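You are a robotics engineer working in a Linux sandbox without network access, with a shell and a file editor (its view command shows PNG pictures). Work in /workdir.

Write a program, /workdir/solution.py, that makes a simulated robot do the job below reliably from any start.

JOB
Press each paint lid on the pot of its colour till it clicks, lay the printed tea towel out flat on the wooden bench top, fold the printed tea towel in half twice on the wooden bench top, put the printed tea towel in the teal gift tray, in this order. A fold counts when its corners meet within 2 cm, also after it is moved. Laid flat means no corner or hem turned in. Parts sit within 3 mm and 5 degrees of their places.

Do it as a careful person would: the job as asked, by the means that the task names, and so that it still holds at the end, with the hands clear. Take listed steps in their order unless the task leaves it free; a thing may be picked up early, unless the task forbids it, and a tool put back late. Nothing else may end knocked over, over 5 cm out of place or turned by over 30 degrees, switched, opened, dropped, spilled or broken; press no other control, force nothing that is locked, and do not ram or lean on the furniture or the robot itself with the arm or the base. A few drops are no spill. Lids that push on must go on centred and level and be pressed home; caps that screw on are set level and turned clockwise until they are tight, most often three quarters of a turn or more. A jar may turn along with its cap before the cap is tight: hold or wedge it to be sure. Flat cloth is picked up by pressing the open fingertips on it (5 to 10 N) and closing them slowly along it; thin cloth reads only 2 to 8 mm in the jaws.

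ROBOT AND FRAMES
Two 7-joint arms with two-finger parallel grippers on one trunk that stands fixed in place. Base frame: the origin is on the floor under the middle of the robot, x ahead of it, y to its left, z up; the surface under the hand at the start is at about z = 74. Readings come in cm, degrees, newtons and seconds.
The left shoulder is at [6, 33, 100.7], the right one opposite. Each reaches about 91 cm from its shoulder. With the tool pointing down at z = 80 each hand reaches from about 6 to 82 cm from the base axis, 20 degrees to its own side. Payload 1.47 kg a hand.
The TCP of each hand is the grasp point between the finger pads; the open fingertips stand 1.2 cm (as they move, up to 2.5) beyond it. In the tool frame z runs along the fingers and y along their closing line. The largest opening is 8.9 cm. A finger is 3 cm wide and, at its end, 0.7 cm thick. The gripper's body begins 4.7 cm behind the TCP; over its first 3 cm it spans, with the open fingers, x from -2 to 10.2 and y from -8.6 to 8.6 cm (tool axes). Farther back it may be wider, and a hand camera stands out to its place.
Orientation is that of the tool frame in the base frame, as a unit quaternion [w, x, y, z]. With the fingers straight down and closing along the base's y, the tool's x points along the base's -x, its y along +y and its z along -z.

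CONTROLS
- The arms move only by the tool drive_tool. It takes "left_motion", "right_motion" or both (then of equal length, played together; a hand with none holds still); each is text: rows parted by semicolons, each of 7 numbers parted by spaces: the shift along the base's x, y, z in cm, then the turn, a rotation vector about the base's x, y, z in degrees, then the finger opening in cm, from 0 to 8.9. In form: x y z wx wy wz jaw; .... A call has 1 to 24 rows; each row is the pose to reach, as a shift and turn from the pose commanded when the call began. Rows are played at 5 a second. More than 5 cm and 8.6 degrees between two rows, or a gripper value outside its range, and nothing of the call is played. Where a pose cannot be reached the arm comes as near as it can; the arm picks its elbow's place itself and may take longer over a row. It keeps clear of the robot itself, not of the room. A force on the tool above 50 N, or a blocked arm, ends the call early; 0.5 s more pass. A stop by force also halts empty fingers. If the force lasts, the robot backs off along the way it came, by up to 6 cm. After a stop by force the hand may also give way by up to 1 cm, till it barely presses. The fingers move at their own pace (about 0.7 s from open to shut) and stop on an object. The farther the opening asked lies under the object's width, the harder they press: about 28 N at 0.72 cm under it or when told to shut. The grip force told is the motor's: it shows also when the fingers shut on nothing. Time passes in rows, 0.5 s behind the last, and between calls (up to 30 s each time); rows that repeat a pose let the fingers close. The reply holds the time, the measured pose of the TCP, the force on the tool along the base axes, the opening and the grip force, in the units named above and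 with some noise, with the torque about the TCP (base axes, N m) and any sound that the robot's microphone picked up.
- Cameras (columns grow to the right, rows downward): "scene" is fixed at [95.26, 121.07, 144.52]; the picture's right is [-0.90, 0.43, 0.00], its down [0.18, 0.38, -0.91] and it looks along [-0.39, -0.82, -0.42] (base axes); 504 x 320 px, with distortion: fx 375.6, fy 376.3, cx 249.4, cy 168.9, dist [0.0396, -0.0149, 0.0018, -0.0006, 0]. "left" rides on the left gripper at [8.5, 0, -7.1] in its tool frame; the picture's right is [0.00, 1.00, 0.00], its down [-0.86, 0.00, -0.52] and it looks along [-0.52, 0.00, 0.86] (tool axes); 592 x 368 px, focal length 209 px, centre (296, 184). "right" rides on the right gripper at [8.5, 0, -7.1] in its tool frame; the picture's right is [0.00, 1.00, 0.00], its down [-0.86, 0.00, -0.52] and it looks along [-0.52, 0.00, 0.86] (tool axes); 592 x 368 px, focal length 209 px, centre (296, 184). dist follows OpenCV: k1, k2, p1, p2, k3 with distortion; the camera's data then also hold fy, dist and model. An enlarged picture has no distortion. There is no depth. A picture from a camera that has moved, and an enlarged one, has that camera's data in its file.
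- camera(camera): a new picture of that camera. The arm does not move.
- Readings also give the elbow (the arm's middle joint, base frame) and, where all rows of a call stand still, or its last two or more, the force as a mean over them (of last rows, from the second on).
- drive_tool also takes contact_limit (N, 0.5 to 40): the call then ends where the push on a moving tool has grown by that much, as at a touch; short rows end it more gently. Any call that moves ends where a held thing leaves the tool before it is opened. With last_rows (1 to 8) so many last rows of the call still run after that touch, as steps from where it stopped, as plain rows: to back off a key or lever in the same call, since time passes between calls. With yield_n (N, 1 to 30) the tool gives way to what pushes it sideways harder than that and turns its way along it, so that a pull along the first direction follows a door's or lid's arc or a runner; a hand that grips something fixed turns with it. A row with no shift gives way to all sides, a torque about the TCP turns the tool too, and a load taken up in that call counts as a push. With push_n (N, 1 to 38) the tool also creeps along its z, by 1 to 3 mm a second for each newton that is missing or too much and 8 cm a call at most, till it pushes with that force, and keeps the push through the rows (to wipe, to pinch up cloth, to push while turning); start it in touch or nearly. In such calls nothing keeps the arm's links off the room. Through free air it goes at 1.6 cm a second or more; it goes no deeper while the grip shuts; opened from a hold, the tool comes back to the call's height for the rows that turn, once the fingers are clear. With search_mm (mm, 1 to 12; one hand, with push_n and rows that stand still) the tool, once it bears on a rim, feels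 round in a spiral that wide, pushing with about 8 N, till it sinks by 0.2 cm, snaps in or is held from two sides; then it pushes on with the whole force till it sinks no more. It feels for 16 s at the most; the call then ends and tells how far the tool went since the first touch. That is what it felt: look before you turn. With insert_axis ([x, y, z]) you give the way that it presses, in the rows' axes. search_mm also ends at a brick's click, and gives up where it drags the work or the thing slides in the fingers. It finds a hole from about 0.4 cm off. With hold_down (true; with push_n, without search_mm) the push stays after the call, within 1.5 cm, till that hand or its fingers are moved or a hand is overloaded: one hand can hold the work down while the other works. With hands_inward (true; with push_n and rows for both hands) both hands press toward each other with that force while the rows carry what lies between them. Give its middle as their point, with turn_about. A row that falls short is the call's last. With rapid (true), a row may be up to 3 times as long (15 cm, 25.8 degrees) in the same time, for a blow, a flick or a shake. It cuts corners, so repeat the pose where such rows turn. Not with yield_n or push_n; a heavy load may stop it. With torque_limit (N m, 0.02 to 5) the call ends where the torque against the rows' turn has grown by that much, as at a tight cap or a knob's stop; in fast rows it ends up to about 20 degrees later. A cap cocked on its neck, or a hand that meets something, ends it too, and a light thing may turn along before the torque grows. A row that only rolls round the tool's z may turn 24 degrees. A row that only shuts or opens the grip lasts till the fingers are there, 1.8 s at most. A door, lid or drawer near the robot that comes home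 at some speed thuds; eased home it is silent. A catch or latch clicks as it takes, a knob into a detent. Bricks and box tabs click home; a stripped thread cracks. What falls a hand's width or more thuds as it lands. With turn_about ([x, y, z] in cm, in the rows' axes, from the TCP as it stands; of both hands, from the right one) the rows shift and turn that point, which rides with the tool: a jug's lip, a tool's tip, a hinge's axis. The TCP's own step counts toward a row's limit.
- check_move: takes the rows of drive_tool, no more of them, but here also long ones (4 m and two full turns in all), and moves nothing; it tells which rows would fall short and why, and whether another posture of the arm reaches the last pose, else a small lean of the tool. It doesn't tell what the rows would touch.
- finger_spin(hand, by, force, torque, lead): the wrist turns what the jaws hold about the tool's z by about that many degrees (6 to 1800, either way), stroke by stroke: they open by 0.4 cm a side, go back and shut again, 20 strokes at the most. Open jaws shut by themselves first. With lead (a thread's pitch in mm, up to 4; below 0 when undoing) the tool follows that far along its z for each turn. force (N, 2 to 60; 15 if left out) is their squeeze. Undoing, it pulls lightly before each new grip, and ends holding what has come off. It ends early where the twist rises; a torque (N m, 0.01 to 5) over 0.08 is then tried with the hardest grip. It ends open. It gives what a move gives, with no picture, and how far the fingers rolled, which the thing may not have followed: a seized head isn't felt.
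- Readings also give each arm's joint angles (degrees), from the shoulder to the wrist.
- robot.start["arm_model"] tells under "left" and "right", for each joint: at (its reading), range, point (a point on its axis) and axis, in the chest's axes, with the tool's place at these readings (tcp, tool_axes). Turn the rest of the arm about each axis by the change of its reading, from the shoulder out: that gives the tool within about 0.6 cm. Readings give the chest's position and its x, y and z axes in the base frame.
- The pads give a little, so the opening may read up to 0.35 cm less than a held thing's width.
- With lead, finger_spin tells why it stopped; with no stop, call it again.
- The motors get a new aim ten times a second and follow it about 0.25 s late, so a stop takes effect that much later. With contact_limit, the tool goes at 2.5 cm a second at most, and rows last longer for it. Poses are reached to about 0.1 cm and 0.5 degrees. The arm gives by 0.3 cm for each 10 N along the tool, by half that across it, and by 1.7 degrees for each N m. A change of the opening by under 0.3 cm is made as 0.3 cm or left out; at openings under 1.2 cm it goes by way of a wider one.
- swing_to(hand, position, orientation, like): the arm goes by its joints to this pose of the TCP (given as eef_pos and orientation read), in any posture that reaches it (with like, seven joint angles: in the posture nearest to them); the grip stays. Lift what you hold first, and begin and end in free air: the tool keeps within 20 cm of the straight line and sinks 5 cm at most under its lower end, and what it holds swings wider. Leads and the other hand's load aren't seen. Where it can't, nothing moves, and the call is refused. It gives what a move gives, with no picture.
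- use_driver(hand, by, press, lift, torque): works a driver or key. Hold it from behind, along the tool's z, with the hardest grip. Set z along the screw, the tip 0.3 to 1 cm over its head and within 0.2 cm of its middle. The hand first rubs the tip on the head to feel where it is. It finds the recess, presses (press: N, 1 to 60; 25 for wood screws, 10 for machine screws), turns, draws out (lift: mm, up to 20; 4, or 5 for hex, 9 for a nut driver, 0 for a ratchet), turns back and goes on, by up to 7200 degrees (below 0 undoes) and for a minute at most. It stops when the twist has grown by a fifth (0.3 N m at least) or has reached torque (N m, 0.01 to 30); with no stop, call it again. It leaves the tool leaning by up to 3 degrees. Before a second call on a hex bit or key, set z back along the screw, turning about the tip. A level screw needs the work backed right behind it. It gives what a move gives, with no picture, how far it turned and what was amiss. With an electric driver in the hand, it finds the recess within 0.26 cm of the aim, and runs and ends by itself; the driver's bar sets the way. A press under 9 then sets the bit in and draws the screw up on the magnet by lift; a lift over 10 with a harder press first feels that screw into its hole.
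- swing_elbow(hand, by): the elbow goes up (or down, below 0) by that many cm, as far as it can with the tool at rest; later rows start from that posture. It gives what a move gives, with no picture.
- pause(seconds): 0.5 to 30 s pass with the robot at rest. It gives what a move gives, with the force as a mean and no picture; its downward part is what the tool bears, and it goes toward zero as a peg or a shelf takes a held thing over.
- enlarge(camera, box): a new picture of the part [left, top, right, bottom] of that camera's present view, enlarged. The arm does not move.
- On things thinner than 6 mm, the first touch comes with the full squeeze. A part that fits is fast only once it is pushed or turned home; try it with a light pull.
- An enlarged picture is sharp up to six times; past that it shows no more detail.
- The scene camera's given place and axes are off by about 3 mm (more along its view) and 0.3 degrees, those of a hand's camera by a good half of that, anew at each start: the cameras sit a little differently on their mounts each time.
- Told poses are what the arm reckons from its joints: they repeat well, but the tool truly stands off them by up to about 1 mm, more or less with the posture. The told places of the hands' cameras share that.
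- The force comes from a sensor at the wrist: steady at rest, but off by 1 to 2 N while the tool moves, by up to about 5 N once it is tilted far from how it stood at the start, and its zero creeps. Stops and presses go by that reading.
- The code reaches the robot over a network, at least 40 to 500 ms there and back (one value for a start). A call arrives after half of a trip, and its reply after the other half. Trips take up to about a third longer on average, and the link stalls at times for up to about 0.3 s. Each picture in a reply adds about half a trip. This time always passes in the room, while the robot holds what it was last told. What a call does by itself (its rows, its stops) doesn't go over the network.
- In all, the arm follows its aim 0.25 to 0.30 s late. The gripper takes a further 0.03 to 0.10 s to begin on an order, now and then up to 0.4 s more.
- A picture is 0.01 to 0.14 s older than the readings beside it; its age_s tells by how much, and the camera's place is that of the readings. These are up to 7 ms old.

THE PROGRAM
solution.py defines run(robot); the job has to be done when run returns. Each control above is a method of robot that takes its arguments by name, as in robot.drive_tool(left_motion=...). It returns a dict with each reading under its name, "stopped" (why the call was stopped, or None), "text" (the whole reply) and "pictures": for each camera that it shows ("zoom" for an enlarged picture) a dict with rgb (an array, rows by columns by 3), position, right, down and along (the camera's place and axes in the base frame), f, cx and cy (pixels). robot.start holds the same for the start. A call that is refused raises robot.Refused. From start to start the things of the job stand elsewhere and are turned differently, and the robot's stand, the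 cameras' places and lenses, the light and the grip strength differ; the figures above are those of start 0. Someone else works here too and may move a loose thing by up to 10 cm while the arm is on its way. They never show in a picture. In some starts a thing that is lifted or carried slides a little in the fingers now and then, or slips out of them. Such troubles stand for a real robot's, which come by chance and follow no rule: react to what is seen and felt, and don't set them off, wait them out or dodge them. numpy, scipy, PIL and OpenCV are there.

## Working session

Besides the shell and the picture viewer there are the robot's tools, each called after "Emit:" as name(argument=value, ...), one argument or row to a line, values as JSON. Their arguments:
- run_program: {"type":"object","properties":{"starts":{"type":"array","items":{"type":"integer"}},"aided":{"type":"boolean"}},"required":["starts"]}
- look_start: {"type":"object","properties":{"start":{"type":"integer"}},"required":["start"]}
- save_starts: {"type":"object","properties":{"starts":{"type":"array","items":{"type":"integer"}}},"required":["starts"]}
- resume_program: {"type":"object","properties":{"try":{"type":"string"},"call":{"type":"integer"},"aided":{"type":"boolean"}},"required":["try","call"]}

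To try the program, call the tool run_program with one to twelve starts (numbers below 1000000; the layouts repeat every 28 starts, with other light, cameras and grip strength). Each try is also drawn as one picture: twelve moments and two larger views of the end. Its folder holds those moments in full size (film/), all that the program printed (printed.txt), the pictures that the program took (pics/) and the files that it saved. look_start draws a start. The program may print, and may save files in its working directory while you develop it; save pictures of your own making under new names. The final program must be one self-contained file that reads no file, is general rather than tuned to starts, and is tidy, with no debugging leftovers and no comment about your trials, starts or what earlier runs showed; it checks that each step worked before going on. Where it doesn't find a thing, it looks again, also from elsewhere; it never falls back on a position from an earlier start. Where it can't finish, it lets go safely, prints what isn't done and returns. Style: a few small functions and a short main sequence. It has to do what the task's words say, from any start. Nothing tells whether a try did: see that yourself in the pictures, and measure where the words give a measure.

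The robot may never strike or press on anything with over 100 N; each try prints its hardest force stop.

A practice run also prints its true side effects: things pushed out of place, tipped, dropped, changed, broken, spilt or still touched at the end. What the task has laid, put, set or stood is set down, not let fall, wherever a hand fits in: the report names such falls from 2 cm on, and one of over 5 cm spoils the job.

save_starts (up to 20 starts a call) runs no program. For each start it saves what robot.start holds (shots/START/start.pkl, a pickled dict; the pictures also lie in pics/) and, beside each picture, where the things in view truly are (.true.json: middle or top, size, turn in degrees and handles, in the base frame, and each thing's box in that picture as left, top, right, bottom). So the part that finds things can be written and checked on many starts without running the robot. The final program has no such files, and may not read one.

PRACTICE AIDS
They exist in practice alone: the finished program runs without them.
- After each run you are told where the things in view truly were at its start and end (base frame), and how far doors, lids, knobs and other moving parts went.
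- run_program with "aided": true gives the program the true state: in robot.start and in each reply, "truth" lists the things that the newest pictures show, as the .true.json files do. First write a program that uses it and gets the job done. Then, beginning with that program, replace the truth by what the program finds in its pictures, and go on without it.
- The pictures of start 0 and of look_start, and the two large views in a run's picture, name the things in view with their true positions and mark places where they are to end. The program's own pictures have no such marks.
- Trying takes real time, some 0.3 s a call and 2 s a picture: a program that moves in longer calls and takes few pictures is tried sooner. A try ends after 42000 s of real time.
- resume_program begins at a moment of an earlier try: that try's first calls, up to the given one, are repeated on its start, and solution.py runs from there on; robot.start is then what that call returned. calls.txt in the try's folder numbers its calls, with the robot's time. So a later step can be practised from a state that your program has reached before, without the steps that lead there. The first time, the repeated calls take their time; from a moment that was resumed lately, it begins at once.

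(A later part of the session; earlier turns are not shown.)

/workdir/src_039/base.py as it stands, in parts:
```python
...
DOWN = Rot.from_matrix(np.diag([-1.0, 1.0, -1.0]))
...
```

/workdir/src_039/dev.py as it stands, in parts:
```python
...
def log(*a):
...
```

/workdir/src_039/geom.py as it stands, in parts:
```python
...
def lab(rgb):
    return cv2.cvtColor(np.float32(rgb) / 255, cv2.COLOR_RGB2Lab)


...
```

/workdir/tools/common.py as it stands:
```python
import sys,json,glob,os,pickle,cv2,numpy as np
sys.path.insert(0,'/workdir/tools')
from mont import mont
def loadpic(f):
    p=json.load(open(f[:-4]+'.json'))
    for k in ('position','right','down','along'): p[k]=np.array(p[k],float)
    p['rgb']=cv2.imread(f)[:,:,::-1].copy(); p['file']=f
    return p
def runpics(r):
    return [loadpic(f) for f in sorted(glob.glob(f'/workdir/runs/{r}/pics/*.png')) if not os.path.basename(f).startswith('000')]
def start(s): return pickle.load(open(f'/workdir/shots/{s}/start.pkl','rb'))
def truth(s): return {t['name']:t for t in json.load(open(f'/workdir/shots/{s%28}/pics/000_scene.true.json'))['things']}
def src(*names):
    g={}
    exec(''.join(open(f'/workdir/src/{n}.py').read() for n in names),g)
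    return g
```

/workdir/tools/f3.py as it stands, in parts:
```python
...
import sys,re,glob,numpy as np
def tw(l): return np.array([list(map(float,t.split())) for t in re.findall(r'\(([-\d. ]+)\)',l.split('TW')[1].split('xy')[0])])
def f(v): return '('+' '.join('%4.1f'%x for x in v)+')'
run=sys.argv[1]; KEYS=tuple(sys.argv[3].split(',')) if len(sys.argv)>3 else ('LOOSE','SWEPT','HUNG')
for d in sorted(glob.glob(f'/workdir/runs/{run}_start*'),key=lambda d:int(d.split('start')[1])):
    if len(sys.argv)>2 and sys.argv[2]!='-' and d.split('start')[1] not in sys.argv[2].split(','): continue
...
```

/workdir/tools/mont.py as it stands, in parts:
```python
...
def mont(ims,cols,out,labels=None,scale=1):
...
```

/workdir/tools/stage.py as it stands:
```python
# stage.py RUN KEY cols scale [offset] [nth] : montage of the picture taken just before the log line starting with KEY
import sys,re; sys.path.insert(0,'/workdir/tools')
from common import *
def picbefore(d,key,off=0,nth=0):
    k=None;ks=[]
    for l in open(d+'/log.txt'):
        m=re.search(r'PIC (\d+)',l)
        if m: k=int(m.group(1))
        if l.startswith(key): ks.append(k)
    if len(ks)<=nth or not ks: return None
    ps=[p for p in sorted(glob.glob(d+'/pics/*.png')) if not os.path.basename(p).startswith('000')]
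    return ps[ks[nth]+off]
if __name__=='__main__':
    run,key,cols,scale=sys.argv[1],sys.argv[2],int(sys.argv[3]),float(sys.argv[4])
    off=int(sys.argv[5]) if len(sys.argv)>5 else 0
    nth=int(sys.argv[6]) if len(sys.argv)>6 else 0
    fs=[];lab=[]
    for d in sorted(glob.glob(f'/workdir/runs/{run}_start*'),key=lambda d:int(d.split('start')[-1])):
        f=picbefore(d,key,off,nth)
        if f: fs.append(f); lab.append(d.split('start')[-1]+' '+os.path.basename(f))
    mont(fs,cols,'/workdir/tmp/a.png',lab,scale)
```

View /workdir/tmp/a.png

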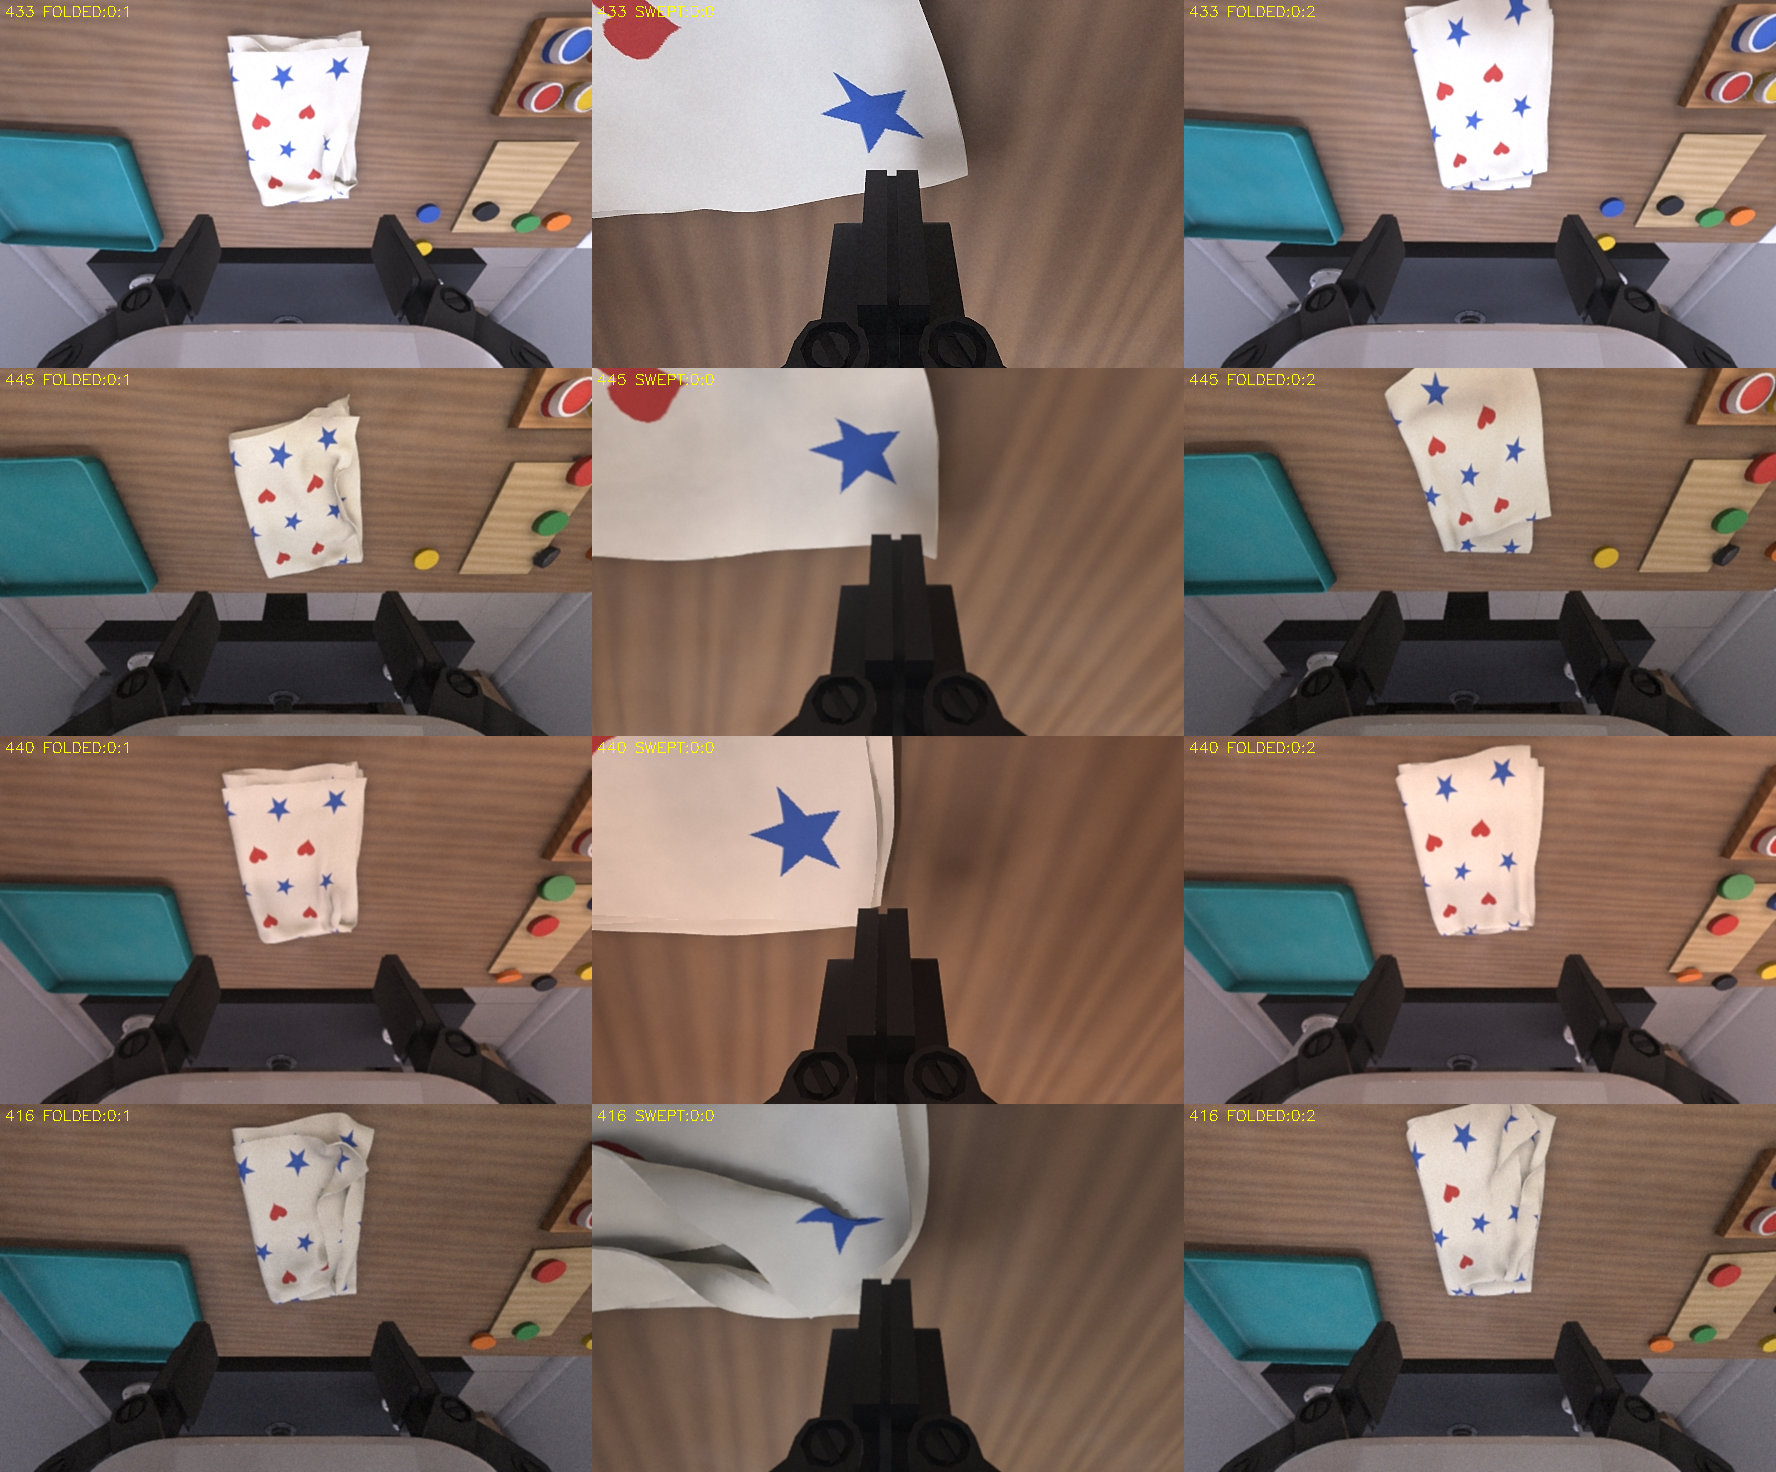

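```bash
cd /workdir && grep -B5 SETBACK runs/039_start417/log.txt | tail -6 | cut -c1-480; grep -B6 SETBACK runs/039_start412/log.txt | tail -7 | cut -c1-300; grep -B5 SETBACK runs/039_start444/log.txt | tail -6 | cut -c1-330; python - <<'EOF'
import sys; sys.path.insert(0,'/workdir/tools')
from stage import *
ims=[];lab=[]
for s,h in (('412',0),('427',-1),('444',-1),('444',0),('445',-1),('421',0)):
    d=f'/workdir/runs/039_start{s}'
    L=open(d+'/log.txt').read().split('\n')
    i0=[i for i,l in enumerate(L) if l.startswith('VIEW_flat')][-1]
    n=lambda key:sum(l.startswith(key) for l in L[:i0])
    for key,off in (('Z_edge',h),('Z_down',h),('Z_loose',h),('FOLDED',0)):
        f=picbefore(d,key,off,n(key)); ims.append(cv2.resize(cv2.imread(f),(444,276))); lab.append(s+key)
mont(ims,4,'/workdir/tmp/a.png',lab,1)
EOF
```

```text
#198 [1478] t=383.5 swing_elbow r n=1 [35.7, -19.31, 79.56, 92.11, 1.86, 0.12] F[0.3, 0.3, 0.5] w4.24 j7=111 | {'hand': 'right', 'by': 15}  ['right hand out of reach, approached as far as the arm can: row 1']
#199 [1479] t=384.3  l n=3 [36.15, 12.1, 83.15, 272.51, 0.16, 0.0] F[0.2, 0.1, 0.4] w4.24 j7=72 | r n=3 [35.8, -19.24, 79.52, 91.62, 1.78, 0.19] F[0.6, 0.0, 0.6] w4.24 j7=112 |   ["left hand out of reach, approached as far as the arm can: row 1 (row 1: the arm would meet the robot's body; short by 3.9 cm and 2.0 degrees)"]
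#200 [1479] t=385.2 swing_elbow l n=1 [36.15, 12.09, 83.15, 272.51, 0.16, 0.0] F[0.0, -0.2, 0.3] w4.24 j7=72 | {'hand': 'left', 'by': 15}  ['left hand out of reach, approached as far as the arm can: row 1']
#201 [1480] t=386.1 swing_elbow r n=1 [35.8, -19.25, 79.52, 91.62, 1.86, 0.11] F[0.4, 0.0, 0.3] w4.24 j7=112 | {'hand': 'right', 'by': 15}  ['right hand out of reach, approached as far as the arm can: row 1']
#202 [1480] t=386.9  l n=3 [36.14, 12.09, 83.15, 272.51, 0.16, 0.0] F[-0.2, -0.1, 0.2] w4.24 j7=72 | r n=3 [35.8, -19.25, 79.52, 91.62, 1.86, 0.11] F[0.3, 0.1, 0.4] w4.24 j7=112 |   ["left hand out of reach, approached as far as the arm can: row 1 (row 1: the arm would meet the robot's body; short by 3.9 cm and 2.0 degrees)"]
SETBACK a hand fell short ['fold_along', 'turn_over', 'take_edge', 'close_on', 'stroke', 'carry']
#153 [1267] PIC 35 left [[59.4, -25.9, 74.3], [55.3, 8.3, 75.5], [55.3, 7.4, 75.4], [56.0, -25.0, 75.4]] 0.51 75.9
TRAYSEEN [36.5, 32.1] [25.8, 17.4] 90.0 [34.6, 30.4, 74.4] -91.0
#154 [1267] PIC 36 right [[59.4, -25.9, 74.3], [55.3, 8.3, 75.5], [55.3, 7.4, 75.4], [56.0, -25.0, 75.4]] 0.51 75.9
FOLDED [25.9, 37.72] 898.28 TW (59.4 -25.9 0.3) (55.3 8.3 1.5) (55.3 7.4 1.4) (56.0 -25.0 1.4) xy 34.4 xyz 34.5 open 0.51 top 1.9
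#155 [1270] t=326.0  l n=12 [53.64, 6.58, 84.1, 90.81, 0.16, 0.16] F[-0.1, -0.2, -0.3] w8.88 j7=-74 | r n=12 [34.27, 4.94, 84.07, 180.92, 0.23, -0.11] F[-0.9, -0.2, -0.2] w8.88 j7=57 |   
#156 [1271] PIC 37 left [[59.4, -25.9, 74.3], [55.3, 8.3, 75.5], [55.3, 7.4, 75.4], [56.0, -25.0, 75.4]] 0.51 75.9
SETBACK the towel is not to be seen ['finish', 'fold_across', 'turn_over', 'take_edge', 'ends_below', 'ends', 'corner', 'points']
#139 [920] PIC 46 right [166, 130, 426, 292] [[61.5, -11.2, 74.1], [59.8, -11.4, 74.7], [48.8, -8.6, 74.5], [60.6, -11.9, 75.1]] 0.25 77.2
Z_loose 3.46 3.34
LOOSE TW (61.5 -11.2 0.1) (59.8 -11.4 0.7) (48.8 -8.6 0.5) (60.6 -11.9 1.1) xy 13.0 xyz 13.0 open 0.25 top 3.2
#140 [921] t=245.2  l n=3 [58.14, -9.82, 83.94, 276.32, 0.31, 0.34] F[-0.4, 0.3, 0.4] w3.46 j7=116 | r n=3 [41.67, -9.94, 83.96, 186.65, -0.22, -0.24] F[-0.4, -0.1, 0.3] w3.34 j7=26 |   
#141 [923] t=247.2  l n=13 [56.8, -2.88, 88.08, 262.3, -0.59, 2.07] F[-0.2, -0.4, 0.8] w8.89 j7=106 | r n=13 [42.88, -7.43, 87.58, 189.77, 6.79, 0.0] F[0.0, -0.9, -0.1] w8.89 j7=31 |  stopped in row 4 (right hand): the force on the tool passed its limit at 83 N (the readings are from after the stop); the commanded pose is now th
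SETBACK stopped in row 4 (right hand): the force on the tool passed its limit at 83 N (the readings are from after the stop); the commanded pose is now the measured one ['finish', 'fold_across', 'close_view', 'carry']
```

View /workdir/tmp/a.png

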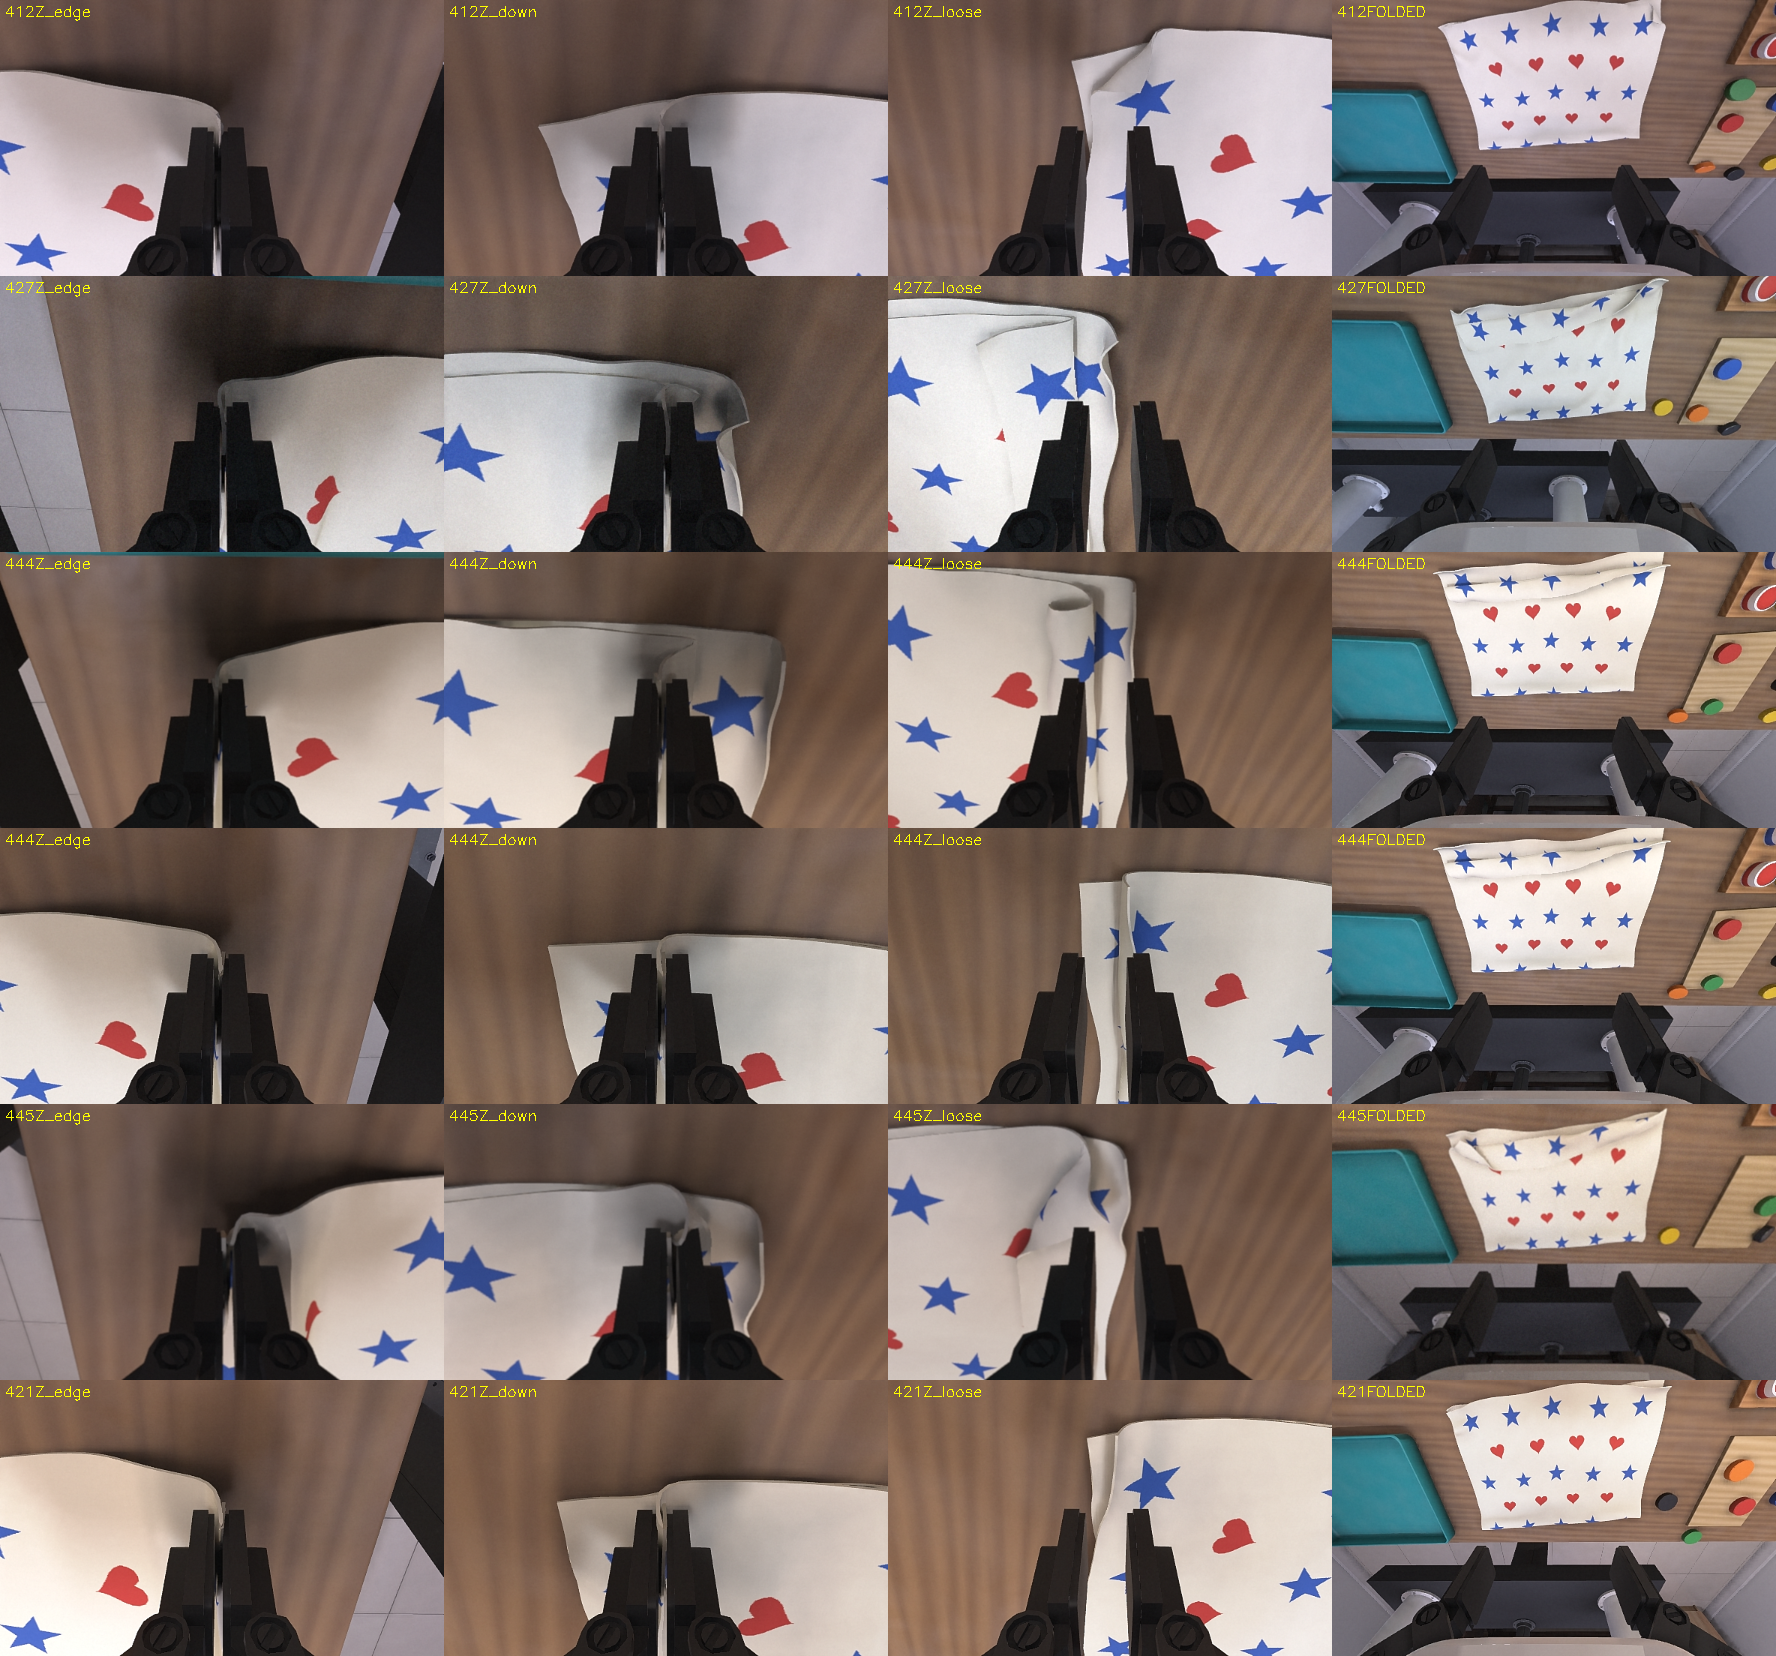

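```bash
cd /workdir && cat > tools/g1.py <<'EOF'
# g1.py RUN.. : fold-1 grips: corner relative to fingertip (x, outward y, z) at ENDS / HELD / DOWN / LOOSE
import sys,re,glob,numpy as np
def tw(l): return np.array([list(map(float,t.split())) for t in re.findall(r'\(([-\d. ]+)\)',l.split('TW')[1].split('xy')[0])])
def f(v): return '('+' '.join('%4.1f'%x for x in v)+')'
def vs(l): return [np.array(eval(x)) for x in re.findall(r'\[[-\d., e]+\]',l.split('TW')[0])]
rows=[]
for run in sys.argv[1:]:
  for d in sorted(glob.glob(f'/workdir/runs/{run}_start*')):
    L=open(d+'/log.txt').read().split('\n')
    for i0 in [i for i,l in enumerate(L) if l.startswith('VIEW_flat') and l.split()[2]=='True']:
        c0=tw(L[i0]); m=c0.mean(0); o=[int(np.argmax((c0-m)[:,:2]@v)) for v in ((1,-1),(-1,-1),(-1,1),(1,1))]
        S={}
        for l in L[i0+1:]:
            k=l.split(' ')[0]
            if k in('VIEW_flat','SETBACK'): break
            if k in('ENDS','HELD','DOWN','LOOSE'): S[k]=l
            if k=='LOOSE': break
        if 'LOOSE' not in S: continue
        for j,(t,b,sg) in enumerate(((o[2],o[3],1),(o[1],o[0],-1))):
            fl=np.array([1,sg,1]); H=vs(S['HELD'])[j]-(0,0,74); D=vs(S['DOWN'])[j]-(0,0,74); E=np.r_[vs(S['ENDS'])[j],0]
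            e=(tw(S['LOOSE'])[b]-tw(S['LOOSE'])[t])*fl
            rows.append((e[0],d[-12:].replace('_start',' ')+' '+'LR'[j],'dp'+S['ENDS'].split()[2],'w'+S['HELD'].split()[2+j],'ends',f((tw(S['ENDS'])[t]-E)*fl),'held',f((tw(S['HELD'])[t]-H)*fl),'down',f((tw(S['DOWN'])[t]-D)*fl),'loose',f((tw(S['LOOSE'])[t]-D*(1,1,0))*fl),'B-T',f(e[:2])))
for r in sorted(rows,key=lambda r:r[0]): print(*r[1:])
EOF
python tools/g1.py 037 038 039
```

```text
038 371 L dp0 w0.2 ends (-0.0 -0.6  0.2) held (-0.1  1.6  1.1) down (-0.2  1.5  1.1) loose ( 4.3  1.8  0.9) B-T (-1.6  1.1)
038 391 L dp0 w0.26 ends ( 0.4 -0.1  0.6) held (-0.0  1.2  1.3) down (-0.0  1.2  1.3) loose ( 5.4  1.1  0.7) B-T (-1.6  1.0)
039 419 L dp0.6 w0.2 ends ( 0.1 -0.2  1.2) held ( 0.1  1.7  1.0) down (-0.0  1.6  1.0) loose ( 5.2  0.8  0.3) B-T (-0.9  1.0)
038 371 R dp0 w0.29 ends ( 0.8 -0.3  2.5) held ( 0.1  0.8  2.8) down ( 0.1  0.8  2.6) loose ( 3.3  2.1  0.1) B-T (-0.4 -0.3)
039 416 L dp0 w0.23 ends ( 0.1  0.2  0.6) held (-0.1  1.8  0.0) down (-0.3  1.8  0.1) loose ( 3.6  2.0  1.3) B-T (-0.4  1.0)
037 332 R dp0 w0.21 ends ( 0.0  0.2  0.4) held ( 0.0  1.2  1.8) down ( 0.2  1.2  1.8) loose ( 3.0  1.6  0.4) B-T (-0.3 -0.1)
039 440 L dp0 w0.23 ends ( 0.2 -0.2  0.3) held ( 0.1  1.6 -0.0) down (-0.2  1.5 -0.0) loose ( 3.7  1.8  1.4) B-T (-0.3  1.0)
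038 388 L dp0 w0.76 ends ( 0.1 -0.2  1.1) held (-0.2  0.9  2.2) down (-0.3  0.9  2.1) loose ( 3.6  1.5  0.4) B-T (-0.2  0.9)
038 391 R dp0 w0.2 ends ( 0.3 -0.4  1.6) held (-0.0  0.3  2.2) down ( 0.0  0.3  2.2) loose ( 3.0  0.9  0.4) B-T (-0.2  0.1)
038 396 L dp0 w0.29 ends ( 0.2  0.1  0.6) held ( 0.1  1.2  1.9) down ( 0.0  1.2  1.8) loose ( 3.3  1.4  1.0) B-T (-0.2  0.9)
038 368 L dp0 w0.29 ends ( 0.1  0.1  0.5) held (-0.0  2.0  0.1) down (-0.2  2.0  0.1) loose ( 3.1  2.3  1.2) B-T ( 0.0  0.1)
038 389 L dp0 w0.25 ends ( 0.3  0.0  0.2) held (-0.1  1.8 -0.1) down (-0.2  1.8 -0.1) loose ( 2.8  1.7  1.4) B-T ( 0.0  0.9)
039 412 L dp0 w0.24 ends (-0.0 -0.2  0.1) held (-0.1  1.7 -0.0) down (-0.2  1.6 -0.1) loose ( 2.9  1.8  1.4) B-T ( 0.0  0.9)
039 433 L dp0.6 w0.27 ends (-0.2 -0.3  1.3) held ( 0.0  1.8  1.6) down (-0.3  1.8  1.5) loose ( 3.3  1.9  0.9) B-T ( 0.0  0.5)
038 377 L dp0 w0.23 ends (-0.2  0.3  0.1) held (-0.1  2.0  0.1) down (-0.3  2.0  0.1) loose ( 2.7  2.4  1.7) B-T ( 0.1 -0.3)
039 427 R dp0 w0.23 ends (-0.2 -0.2  0.7) held ( 0.0  1.4  1.6) down ( 0.1  1.5  1.4) loose ( 2.4  0.1  3.8) B-T ( 0.1  1.2)
037 328 L dp0 w0.25 ends (-0.1 -0.0  0.1) held (-0.0  1.8  0.0) down (-0.2  1.8 -0.0) loose ( 3.1  2.1  1.2) B-T ( 0.1  0.3)
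037 335 L dp0 w0.27 ends ( 0.0 -0.2  0.6) held (-0.0  1.1  1.4) down (-0.1  1.1  1.3) loose ( 3.0  2.1  1.1) B-T ( 0.1  0.2)
039 424 L dp0 w0.2 ends ( 0.3 -0.3  1.1) held ( 0.0  1.5  1.2) down (-0.1  1.4  1.2) loose ( 3.9  1.8  0.4) B-T ( 0.1  0.5)
038 365 L dp0 w0.27 ends ( 0.5 -0.2  0.9) held ( 0.0 -0.0  1.1) down ( 0.0 -0.0  1.3) loose ( 3.3  1.6  0.6) B-T ( 0.2  0.3)
038 377 R dp0 w0.23 ends (-0.1 -0.2  0.1) held ( 0.0  1.6  0.1) down ( 0.1  1.5  0.1) loose ( 2.7  1.3  1.4) B-T ( 0.2 -0.2)
038 399 L dp0 w0.26 ends ( 0.6 -0.2  1.0) held (-0.1  1.0  2.2) down (-0.2  1.1  2.3) loose ( 2.8  2.1  0.8) B-T ( 0.2  0.3)
039 419 R dp0.6 w0.32 ends ( 0.4 -0.1  1.4) held (-0.0  1.6  1.3) down (-0.1  1.6  1.4) loose ( 3.3  1.8  1.0) B-T ( 0.2 -0.4)
037 356 L dp0 w0.24 ends ( 0.1 -0.6  0.4) held (-0.1  1.3 -0.0) down (-0.2  1.2 -0.0) loose ( 3.1  1.8  1.0) B-T ( 0.3  0.2)
037 332 L dp0 w0.24 ends ( 0.5 -1.2  1.9) held ( 0.0  0.9  2.0) down (-0.1  0.9  2.0) loose ( 2.8  1.2  0.7) B-T ( 0.4 -0.4)
037 340 L dp0 w0.2 ends (-0.1  0.1  0.7) held ( 0.0  1.2  2.8) down (-0.1  1.2  2.9) loose ( 3.6  1.8  0.5) B-T ( 0.4  0.5)
039 421 L dp0 w0.23 ends ( 0.5 -0.4  0.1) held ( 0.0  1.2  0.0) down (-0.1  1.3  0.1) loose ( 2.9  2.0  1.2) B-T ( 0.4 -0.3)
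037 337 L dp0 w0.28 ends ( 0.1 -0.1  0.5) held (-0.1  0.7 -0.0) down (-0.1  0.7  0.1) loose ( 2.5  1.5  1.4) B-T ( 0.5  0.7)
037 363 R dp0 w0.23 ends (-0.1  0.1  0.1) held ( 0.0  1.7 -0.0) down ( 0.2  1.7  0.0) loose ( 2.8  0.9  1.8) B-T ( 0.5 -0.4)
038 365 R dp0 w0.27 ends ( 0.8 -1.0  1.1) held ( 0.0  0.2  1.4) down (-0.1  0.2  1.3) loose ( 2.7  0.4  0.6) B-T ( 0.5  0.4)
037 340 R dp0 w0.2 ends ( 0.2  0.2  1.2) held ( 0.1  1.5  2.0) down ( 0.1  1.4  2.0) loose ( 2.6  2.0  0.7) B-T ( 0.6 -0.2)
038 405 R dp0 w0.24 ends (-0.0 -0.2  0.1) held ( 0.1  1.8  0.1) down ( 0.2  1.8  0.2) loose ( 2.2  1.7  1.9) B-T ( 0.6 -0.2)
037 343 L dp0 w0.25 ends ( 0.1 -0.1  0.1) held (-0.1  1.3  0.0) down (-0.1  1.2 -0.0) loose ( 2.2  1.9  1.6) B-T ( 0.7 -0.2)
037 363 L dp0 w0.23 ends ( 0.1 -0.4  0.1) held (-0.1  1.5 -0.1) down (-0.2  1.5  0.0) loose ( 4.6  2.5  1.7) B-T ( 0.7  0.5)
037 335 R dp0 w0.24 ends ( 0.0 -0.4  0.4) held ( 0.0  1.4  0.0) down ( 0.1  1.3  0.1) loose ( 2.6  1.1  1.4) B-T ( 0.7  0.1)
038 393 L dp0 w0.23 ends ( 0.1  0.7  0.5) held ( 0.0  2.5  0.0) down (-0.3  2.4  0.1) loose ( 2.1  2.6  1.7) B-T ( 0.7 -0.1)
038 393 R dp0 w0.23 ends (-0.1 -0.1  1.0) held ( 0.0  1.4  1.0) down ( 0.1  1.3  0.9) loose ( 1.8  1.5  0.6) B-T ( 0.7 -0.1)
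038 399 R dp0 w0.2 ends (-0.1 -0.5  1.0) held ( 0.1  0.4  2.3) down ( 0.1  0.4  2.3) loose ( 3.0  0.4  0.6) B-T ( 0.7  0.1)
038 384 L dp0.4 w0.19 ends ( 0.3 -0.5  1.3) held (-0.0  1.2  1.5) down (-0.1  1.3  1.5) loose ( 2.8  1.9  0.5) B-T ( 0.8  0.0)
039 433 R dp0.6 w0.23 ends ( 0.2 -1.1  1.4) held ( 0.0 -0.0  1.4) down (-0.1 -0.1  1.4) loose ( 2.6  0.2  0.7) B-T ( 0.8  0.5)
039 440 R dp0 w0.23 ends ( 0.8 -0.5  1.8) held ( 0.0  0.6  2.5) down ( 0.1  0.6  2.5) loose ( 3.0  1.4  0.2) B-T ( 0.8 -0.4)
039 445 L dp0 w0.32 ends ( 0.2 -0.5  1.2) held (-0.2  1.9  1.2) down (-0.1  1.9  1.1) loose ( 2.2 -0.5  2.9) B-T ( 0.8  2.5)
038 388 R dp0 w0.23 ends ( 0.6 -0.6  1.4) held (-0.1  1.1  1.5) down (-0.1  1.1  1.4) loose ( 2.5  1.6  0.6) B-T ( 0.8  0.1)
037 328 R dp0 w0.25 ends (-0.1  0.2  0.1) held (-0.0  2.1 -0.0) down ( 0.1  2.0  0.0) loose ( 2.3  1.9  1.7) B-T ( 0.9 -0.2)
038 396 R dp0 w0.21 ends ( 0.4  0.0  1.2) held (-0.0  0.4  2.2) down (-0.0  0.4  2.1) loose ( 2.8  1.4  0.3) B-T ( 0.9  0.1)
039 445 R dp0 w0.29 ends ( 0.0 -0.2  0.1) held ( 0.1  1.4  0.0) down ( 0.0  1.4 -0.1) loose ( 1.4  1.1  0.7) B-T ( 0.9 -0.0)
037 337 R dp0 w0.2 ends ( 0.1 -0.4  1.7) held ( 0.0  0.3  2.7) down ( 0.0  0.3  2.7) loose ( 3.0  0.9  0.6) B-T ( 1.0  0.2)
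037 349 L dp0 w0.2 ends ( 0.3 -0.5  1.1) held ( 0.0  1.4  1.2) down (-0.0  1.4  1.2) loose ( 2.2  1.5  0.5) B-T ( 1.0  0.0)
037 356 R dp0 w0.24 ends (-0.1 -0.0  0.1) held (-0.1  1.7  0.0) down ( 0.1  1.7 -0.1) loose ( 2.3  1.5  1.7) B-T ( 1.0 -0.4)
039 447 L dp0 w0.2 ends ( 0.4 -0.7  1.1) held ( 0.0  1.0  1.2) down (-0.0  1.0  1.2) loose ( 2.9  1.3  0.5) B-T ( 1.0  0.9)
037 360 R dp0 w0.25 ends ( 0.1  0.1  0.1) held (-0.1  1.5  0.1) down (-0.1  1.6  0.1) loose ( 1.6  1.9  1.7) B-T ( 1.1  0.6)
038 389 R dp0 w0.2 ends ( 0.3 -0.4  1.5) held ( 0.0  0.9  1.8) down ( 0.1  1.0  1.8) loose ( 2.4  1.0  0.3) B-T ( 1.2  0.1)
039 424 R dp0 w0.28 ends ( 0.1 -0.3  0.1) held (-0.1  1.4  0.0) down ( 0.1  1.4  0.0) loose ( 1.8  1.2  1.9) B-T ( 1.2 -0.0)
037 360 L dp0 w0.25 ends ( 0.1  0.1  0.3) held ( 0.0  0.9  1.6) down (-0.0  0.9  1.5) loose ( 2.2  1.8  1.0) B-T ( 1.3 -0.3)
039 416 R dp0 w0.23 ends (-0.1 -0.2  0.1) held ( 0.0  1.6  0.0) down ( 0.1  1.6 -0.0) loose ( 2.2  1.2  2.1) B-T ( 1.3 -0.2)
039 421 R dp0 w0.23 ends ( 0.1 -0.1  0.6) held ( 0.0  1.8  0.0) down ( 0.1  1.7 -0.0) loose ( 2.5  1.6  1.6) B-T ( 1.3 -0.8)
039 447 R dp0 w0.24 ends ( 0.0 -0.2  0.1) held (-0.1  1.8 -0.0) down ( 0.1  1.8 -0.0) loose ( 1.9  1.7  2.1) B-T ( 1.3 -0.5)
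037 343 R dp0 w0.25 ends (-0.1 -0.1  0.1) held ( 0.1  1.5 -0.1) down ( 0.2  1.4  0.0) loose ( 1.9  0.9  2.5) B-T ( 1.5 -0.3)
038 384 R dp0.4 w0.25 ends ( 0.2 -0.2  0.9) held ( 0.1  0.3  2.4) down (-0.0  0.3  2.4) loose ( 3.7  1.0  0.5) B-T ( 1.5  0.7)
038 405 L dp0 w0.24 ends ( 0.6 -0.5  0.1) held (-0.1  1.5  0.0) down (-0.1  1.4  0.0) loose ( 1.1  1.1  1.4) B-T ( 2.0  0.6)
037 349 R dp0 w0.23 ends ( 0.0 -0.6  0.1) held (-0.1  0.5 -0.1) down (-0.1  0.4 -0.2) loose ( 1.9  0.7  1.9) B-T ( 2.3  0.6)
039 444 R dp0 w0.23 ends ( 0.1 -0.2  0.1) held (-0.0  1.5 -0.0) down ( 0.2  1.5 -0.0) loose ( 1.9  1.4  1.7) B-T ( 2.3 -0.8)
038 368 R dp0 w0.9 ends ( 0.9  0.1  0.1) held (-0.3  1.0 -0.2) down (-0.2  1.0 -0.4) loose ( 0.0  0.6  1.5) B-T ( 2.4  0.9)
039 412 R dp0 w0.24 ends (-0.5 -1.2  0.1) held (-0.1 -0.2  0.0) down (-0.0 -0.3 -0.0) loose ( 1.1 -0.6  1.4) B-T ( 3.4  0.9)
039 444 L dp0 w0.23 ends ( 0.2 -0.3  0.1) held ( 0.0  1.4 -0.0) down (-0.2  1.6 -0.2) loose (-0.2  1.6  0.5) B-T ( 3.8  1.4)
039 427 L dp0 w0.2 ends ( 0.5 -0.8  1.2) held (-0.0  0.9  1.7) down (-0.1  0.9  1.8) loose (-3.4  0.7  1.4) B-T ( 6.3  1.0)
```

```bash
cd /workdir && cat > tools/g3.py <<'EOF'
# g3.py RUN.. : spine bites: corner displacement (outward) by layer from ENDS to SHUT and HELD
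import sys,re,glob,numpy as np
def tw(l): return np.array([list(map(float,t.split())) for t in re.findall(r'\(([-\d. ]+)\)',l.split('TW')[1].split('xy')[0])])
def f(v): return '('+' '.join('%4.1f'%x for x in v)+')'
for run in sys.argv[1:]:
  for d in sorted(glob.glob(f'/workdir/runs/{run}_start*')):
    L=open(d+'/log.txt').read().split('\n'); E=None
    for l in L:
        if l.startswith('VIEW_flat') and l.split()[2]=='True':
            c0=tw(l); m=c0.mean(0); o=[int(np.argmax((c0-m)[:,:2]@v)) for v in ((1,-1),(-1,-1),(-1,1),(1,1))]
        if l.startswith('ENDS'): E=l if l.startswith('ENDS 4') else None
        if l.startswith('LOAD'): ld=l
        if E and l.startswith('SHUT'): S=l
        if E and l.startswith('HELD'):
            e=tw(E)[o]
            print(d[-12:].replace('_start',' '),E.split()[2],l.split()[1][0],*l.split()[2:4],'shut',f(e[:,1]-tw(S)[o][:,1]),'held',f(e[:,1]-tw(l)[o][:,1]),ld[5:])
EOF
python tools/g3.py 039; python - <<'EOF'
import sys; sys.path.insert(0,'/workdir/tools')
from stage import *
ims=[];lab=[]
for s in ('416','419','421','424','433','440','447'):
    d=f'/workdir/runs/039_start{s}'
    L=open(d+'/log.txt').read().split('\n')
    i0=[i for i,l in enumerate(L) if l.startswith('ENDS 4')][0]
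    n=lambda key:sum(l.startswith(key) for l in L[:i0])
    for key,off in (('ENDS',-1),('Z_shut',0),('Z_edge',-1),('Z_edge',0)):
        f=picbefore(d,key,off,n(key)); ims.append(cv2.resize(cv2.imread(f),(444,240))); lab.append(s+key)
mont(ims,4,'/workdir/tmp/a.png',lab,1)
EOF
```

```text
039 416 0 F 0.23 0.21 shut ( 0.7  0.7  0.8  0.4) held (-0.4 -0.3 -0.3 -0.8) [9.3, 2.75, 0.3, -0.42] [8.5, -1.5, 0.38, -0.53]
039 416 0.6 F 0.29 0.36 shut ( 0.7  0.6  0.5  0.4) held (-1.1 -1.2 -1.3 -1.5) [8.7, 3.27, 0.34, -0.4] [10.0, 2.54, 0.42, -0.4]
039 416 1.2 T 0.65 0.29 shut ( 0.0  0.0  0.1  0.3) held (-1.3 -1.3 -1.2 -0.9) [8.4, -0.16, 0.33, -0.48] [8.7, 2.99, 0.43, -0.57]
039 419 0 F 0.24 0.24 shut ( 1.0  1.0  0.3  0.5) held (-0.3 -0.3 -0.5 -0.6) [10.8, 2.74, 0.31, -0.65] [9.3, 2.87, 0.44, -0.7]
039 419 0.6 T 0.36 0.2 shut ( 0.2  0.2  0.1  0.2) held (-1.5 -1.6 -0.8 -0.9) [9.1, 3.63, 0.37, -0.55] [8.6, -0.27, 0.31, -0.51]
039 421 0 F 0.0 0.34 shut ( 0.4  0.4  0.2  0.2) held ( 0.4  0.4  0.1  0.2) [16.6, 5.95, 0.39, -1.01] [17.0, -4.04, 0.42, -0.93]
039 421 0.6 F 0.23 0.3 shut ( 0.5  0.6  0.6  0.2) held (-0.1  0.0 -0.1 -0.9) [16.4, 0.9, 0.24, -1.11] [17.2, -2.56, 0.48, -1.06]
039 421 1.2 T 0.34 0.23 shut ( 0.3  0.3  0.4  0.4) held (-1.7 -1.7 -1.8 -1.9) [16.4, -0.05, 0.27, -1.12] [18.9, -3.76, 0.45, -1.02]
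039 424 0 T 0.53 0.25 shut ( 0.1  0.1  0.0 -0.1) held (-1.5 -1.6 -1.7 -1.8) [15.5, 2.02, 0.25, -0.92] [17.4, -5.05, 0.46, -1.04]
039 427 0 F 0.27 0.55 shut ( 0.2  0.3  0.2  0.1) held (-0.9 -0.9 -0.9 -1.2) [18.2, 7.83, 0.39, -1.27] [17.1, 1.07, 0.35, -1.05]
039 427 0.6 T 0.35 0.39 shut ( 0.3  0.3  0.2  0.5) held (-0.6 -0.6 -0.7 -0.9) [17.3, 6.59, 0.37, -1.19] [18.5, -3.43, 0.37, -1.02]
039 433 0 T 0.34 0.34 shut ( 0.4  0.5  0.5  0.5) held (-1.2 -1.1 -1.2 -1.3) [18.5, 6.72, 0.25, -0.99] [17.3, -2.14, 0.44, -1.05]
039 440 0 F 0.23 0.29 shut ( 0.7  0.7  0.8  0.9) held (-0.3 -0.3 -0.2 -1.2) [16.7, 7.16, 0.28, -0.9] [18.7, -2.95, 0.53, -1.15]
039 440 0.6 F 0.23 0.36 shut ( 0.0  0.0 -0.1  0.3) held (-0.4 -0.5 -0.6 -0.1) [17.0, 7.23, 0.35, -0.86] [18.8, -1.71, 0.49, -0.94]
039 440 1.2 F 0.29 0.4 shut (-0.1  0.0 -0.2  0.0) held (-2.2 -2.1 -2.3 -2.3) [16.2, 6.05, 0.49, -0.91] [18.1, -5.44, 0.4, -1.03]
039 445 0 T 0.36 0.4 shut ( 0.6  0.7  0.8  0.7) held (-1.3 -1.3 -1.4 -1.8) [11.5, -0.16, 0.42, -0.67] [11.6, 1.66, 0.42, -0.67]
039 447 0 F 0.28 0.36 shut ( 1.2  1.2  1.1  0.7) held (-0.2 -0.2 -0.3 -1.1) [9.7, 3.97, 0.54, -0.68] [8.4, -1.36, 0.33, -0.43]
039 447 0.6 T 0.36 1.04 shut ( 0.4  0.4  0.5  0.4) held (-1.7 -1.7 -1.7 -1.8) [8.1, -0.62, 0.26, -0.63] [9.6, -2.26, 0.35, -0.45]
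```

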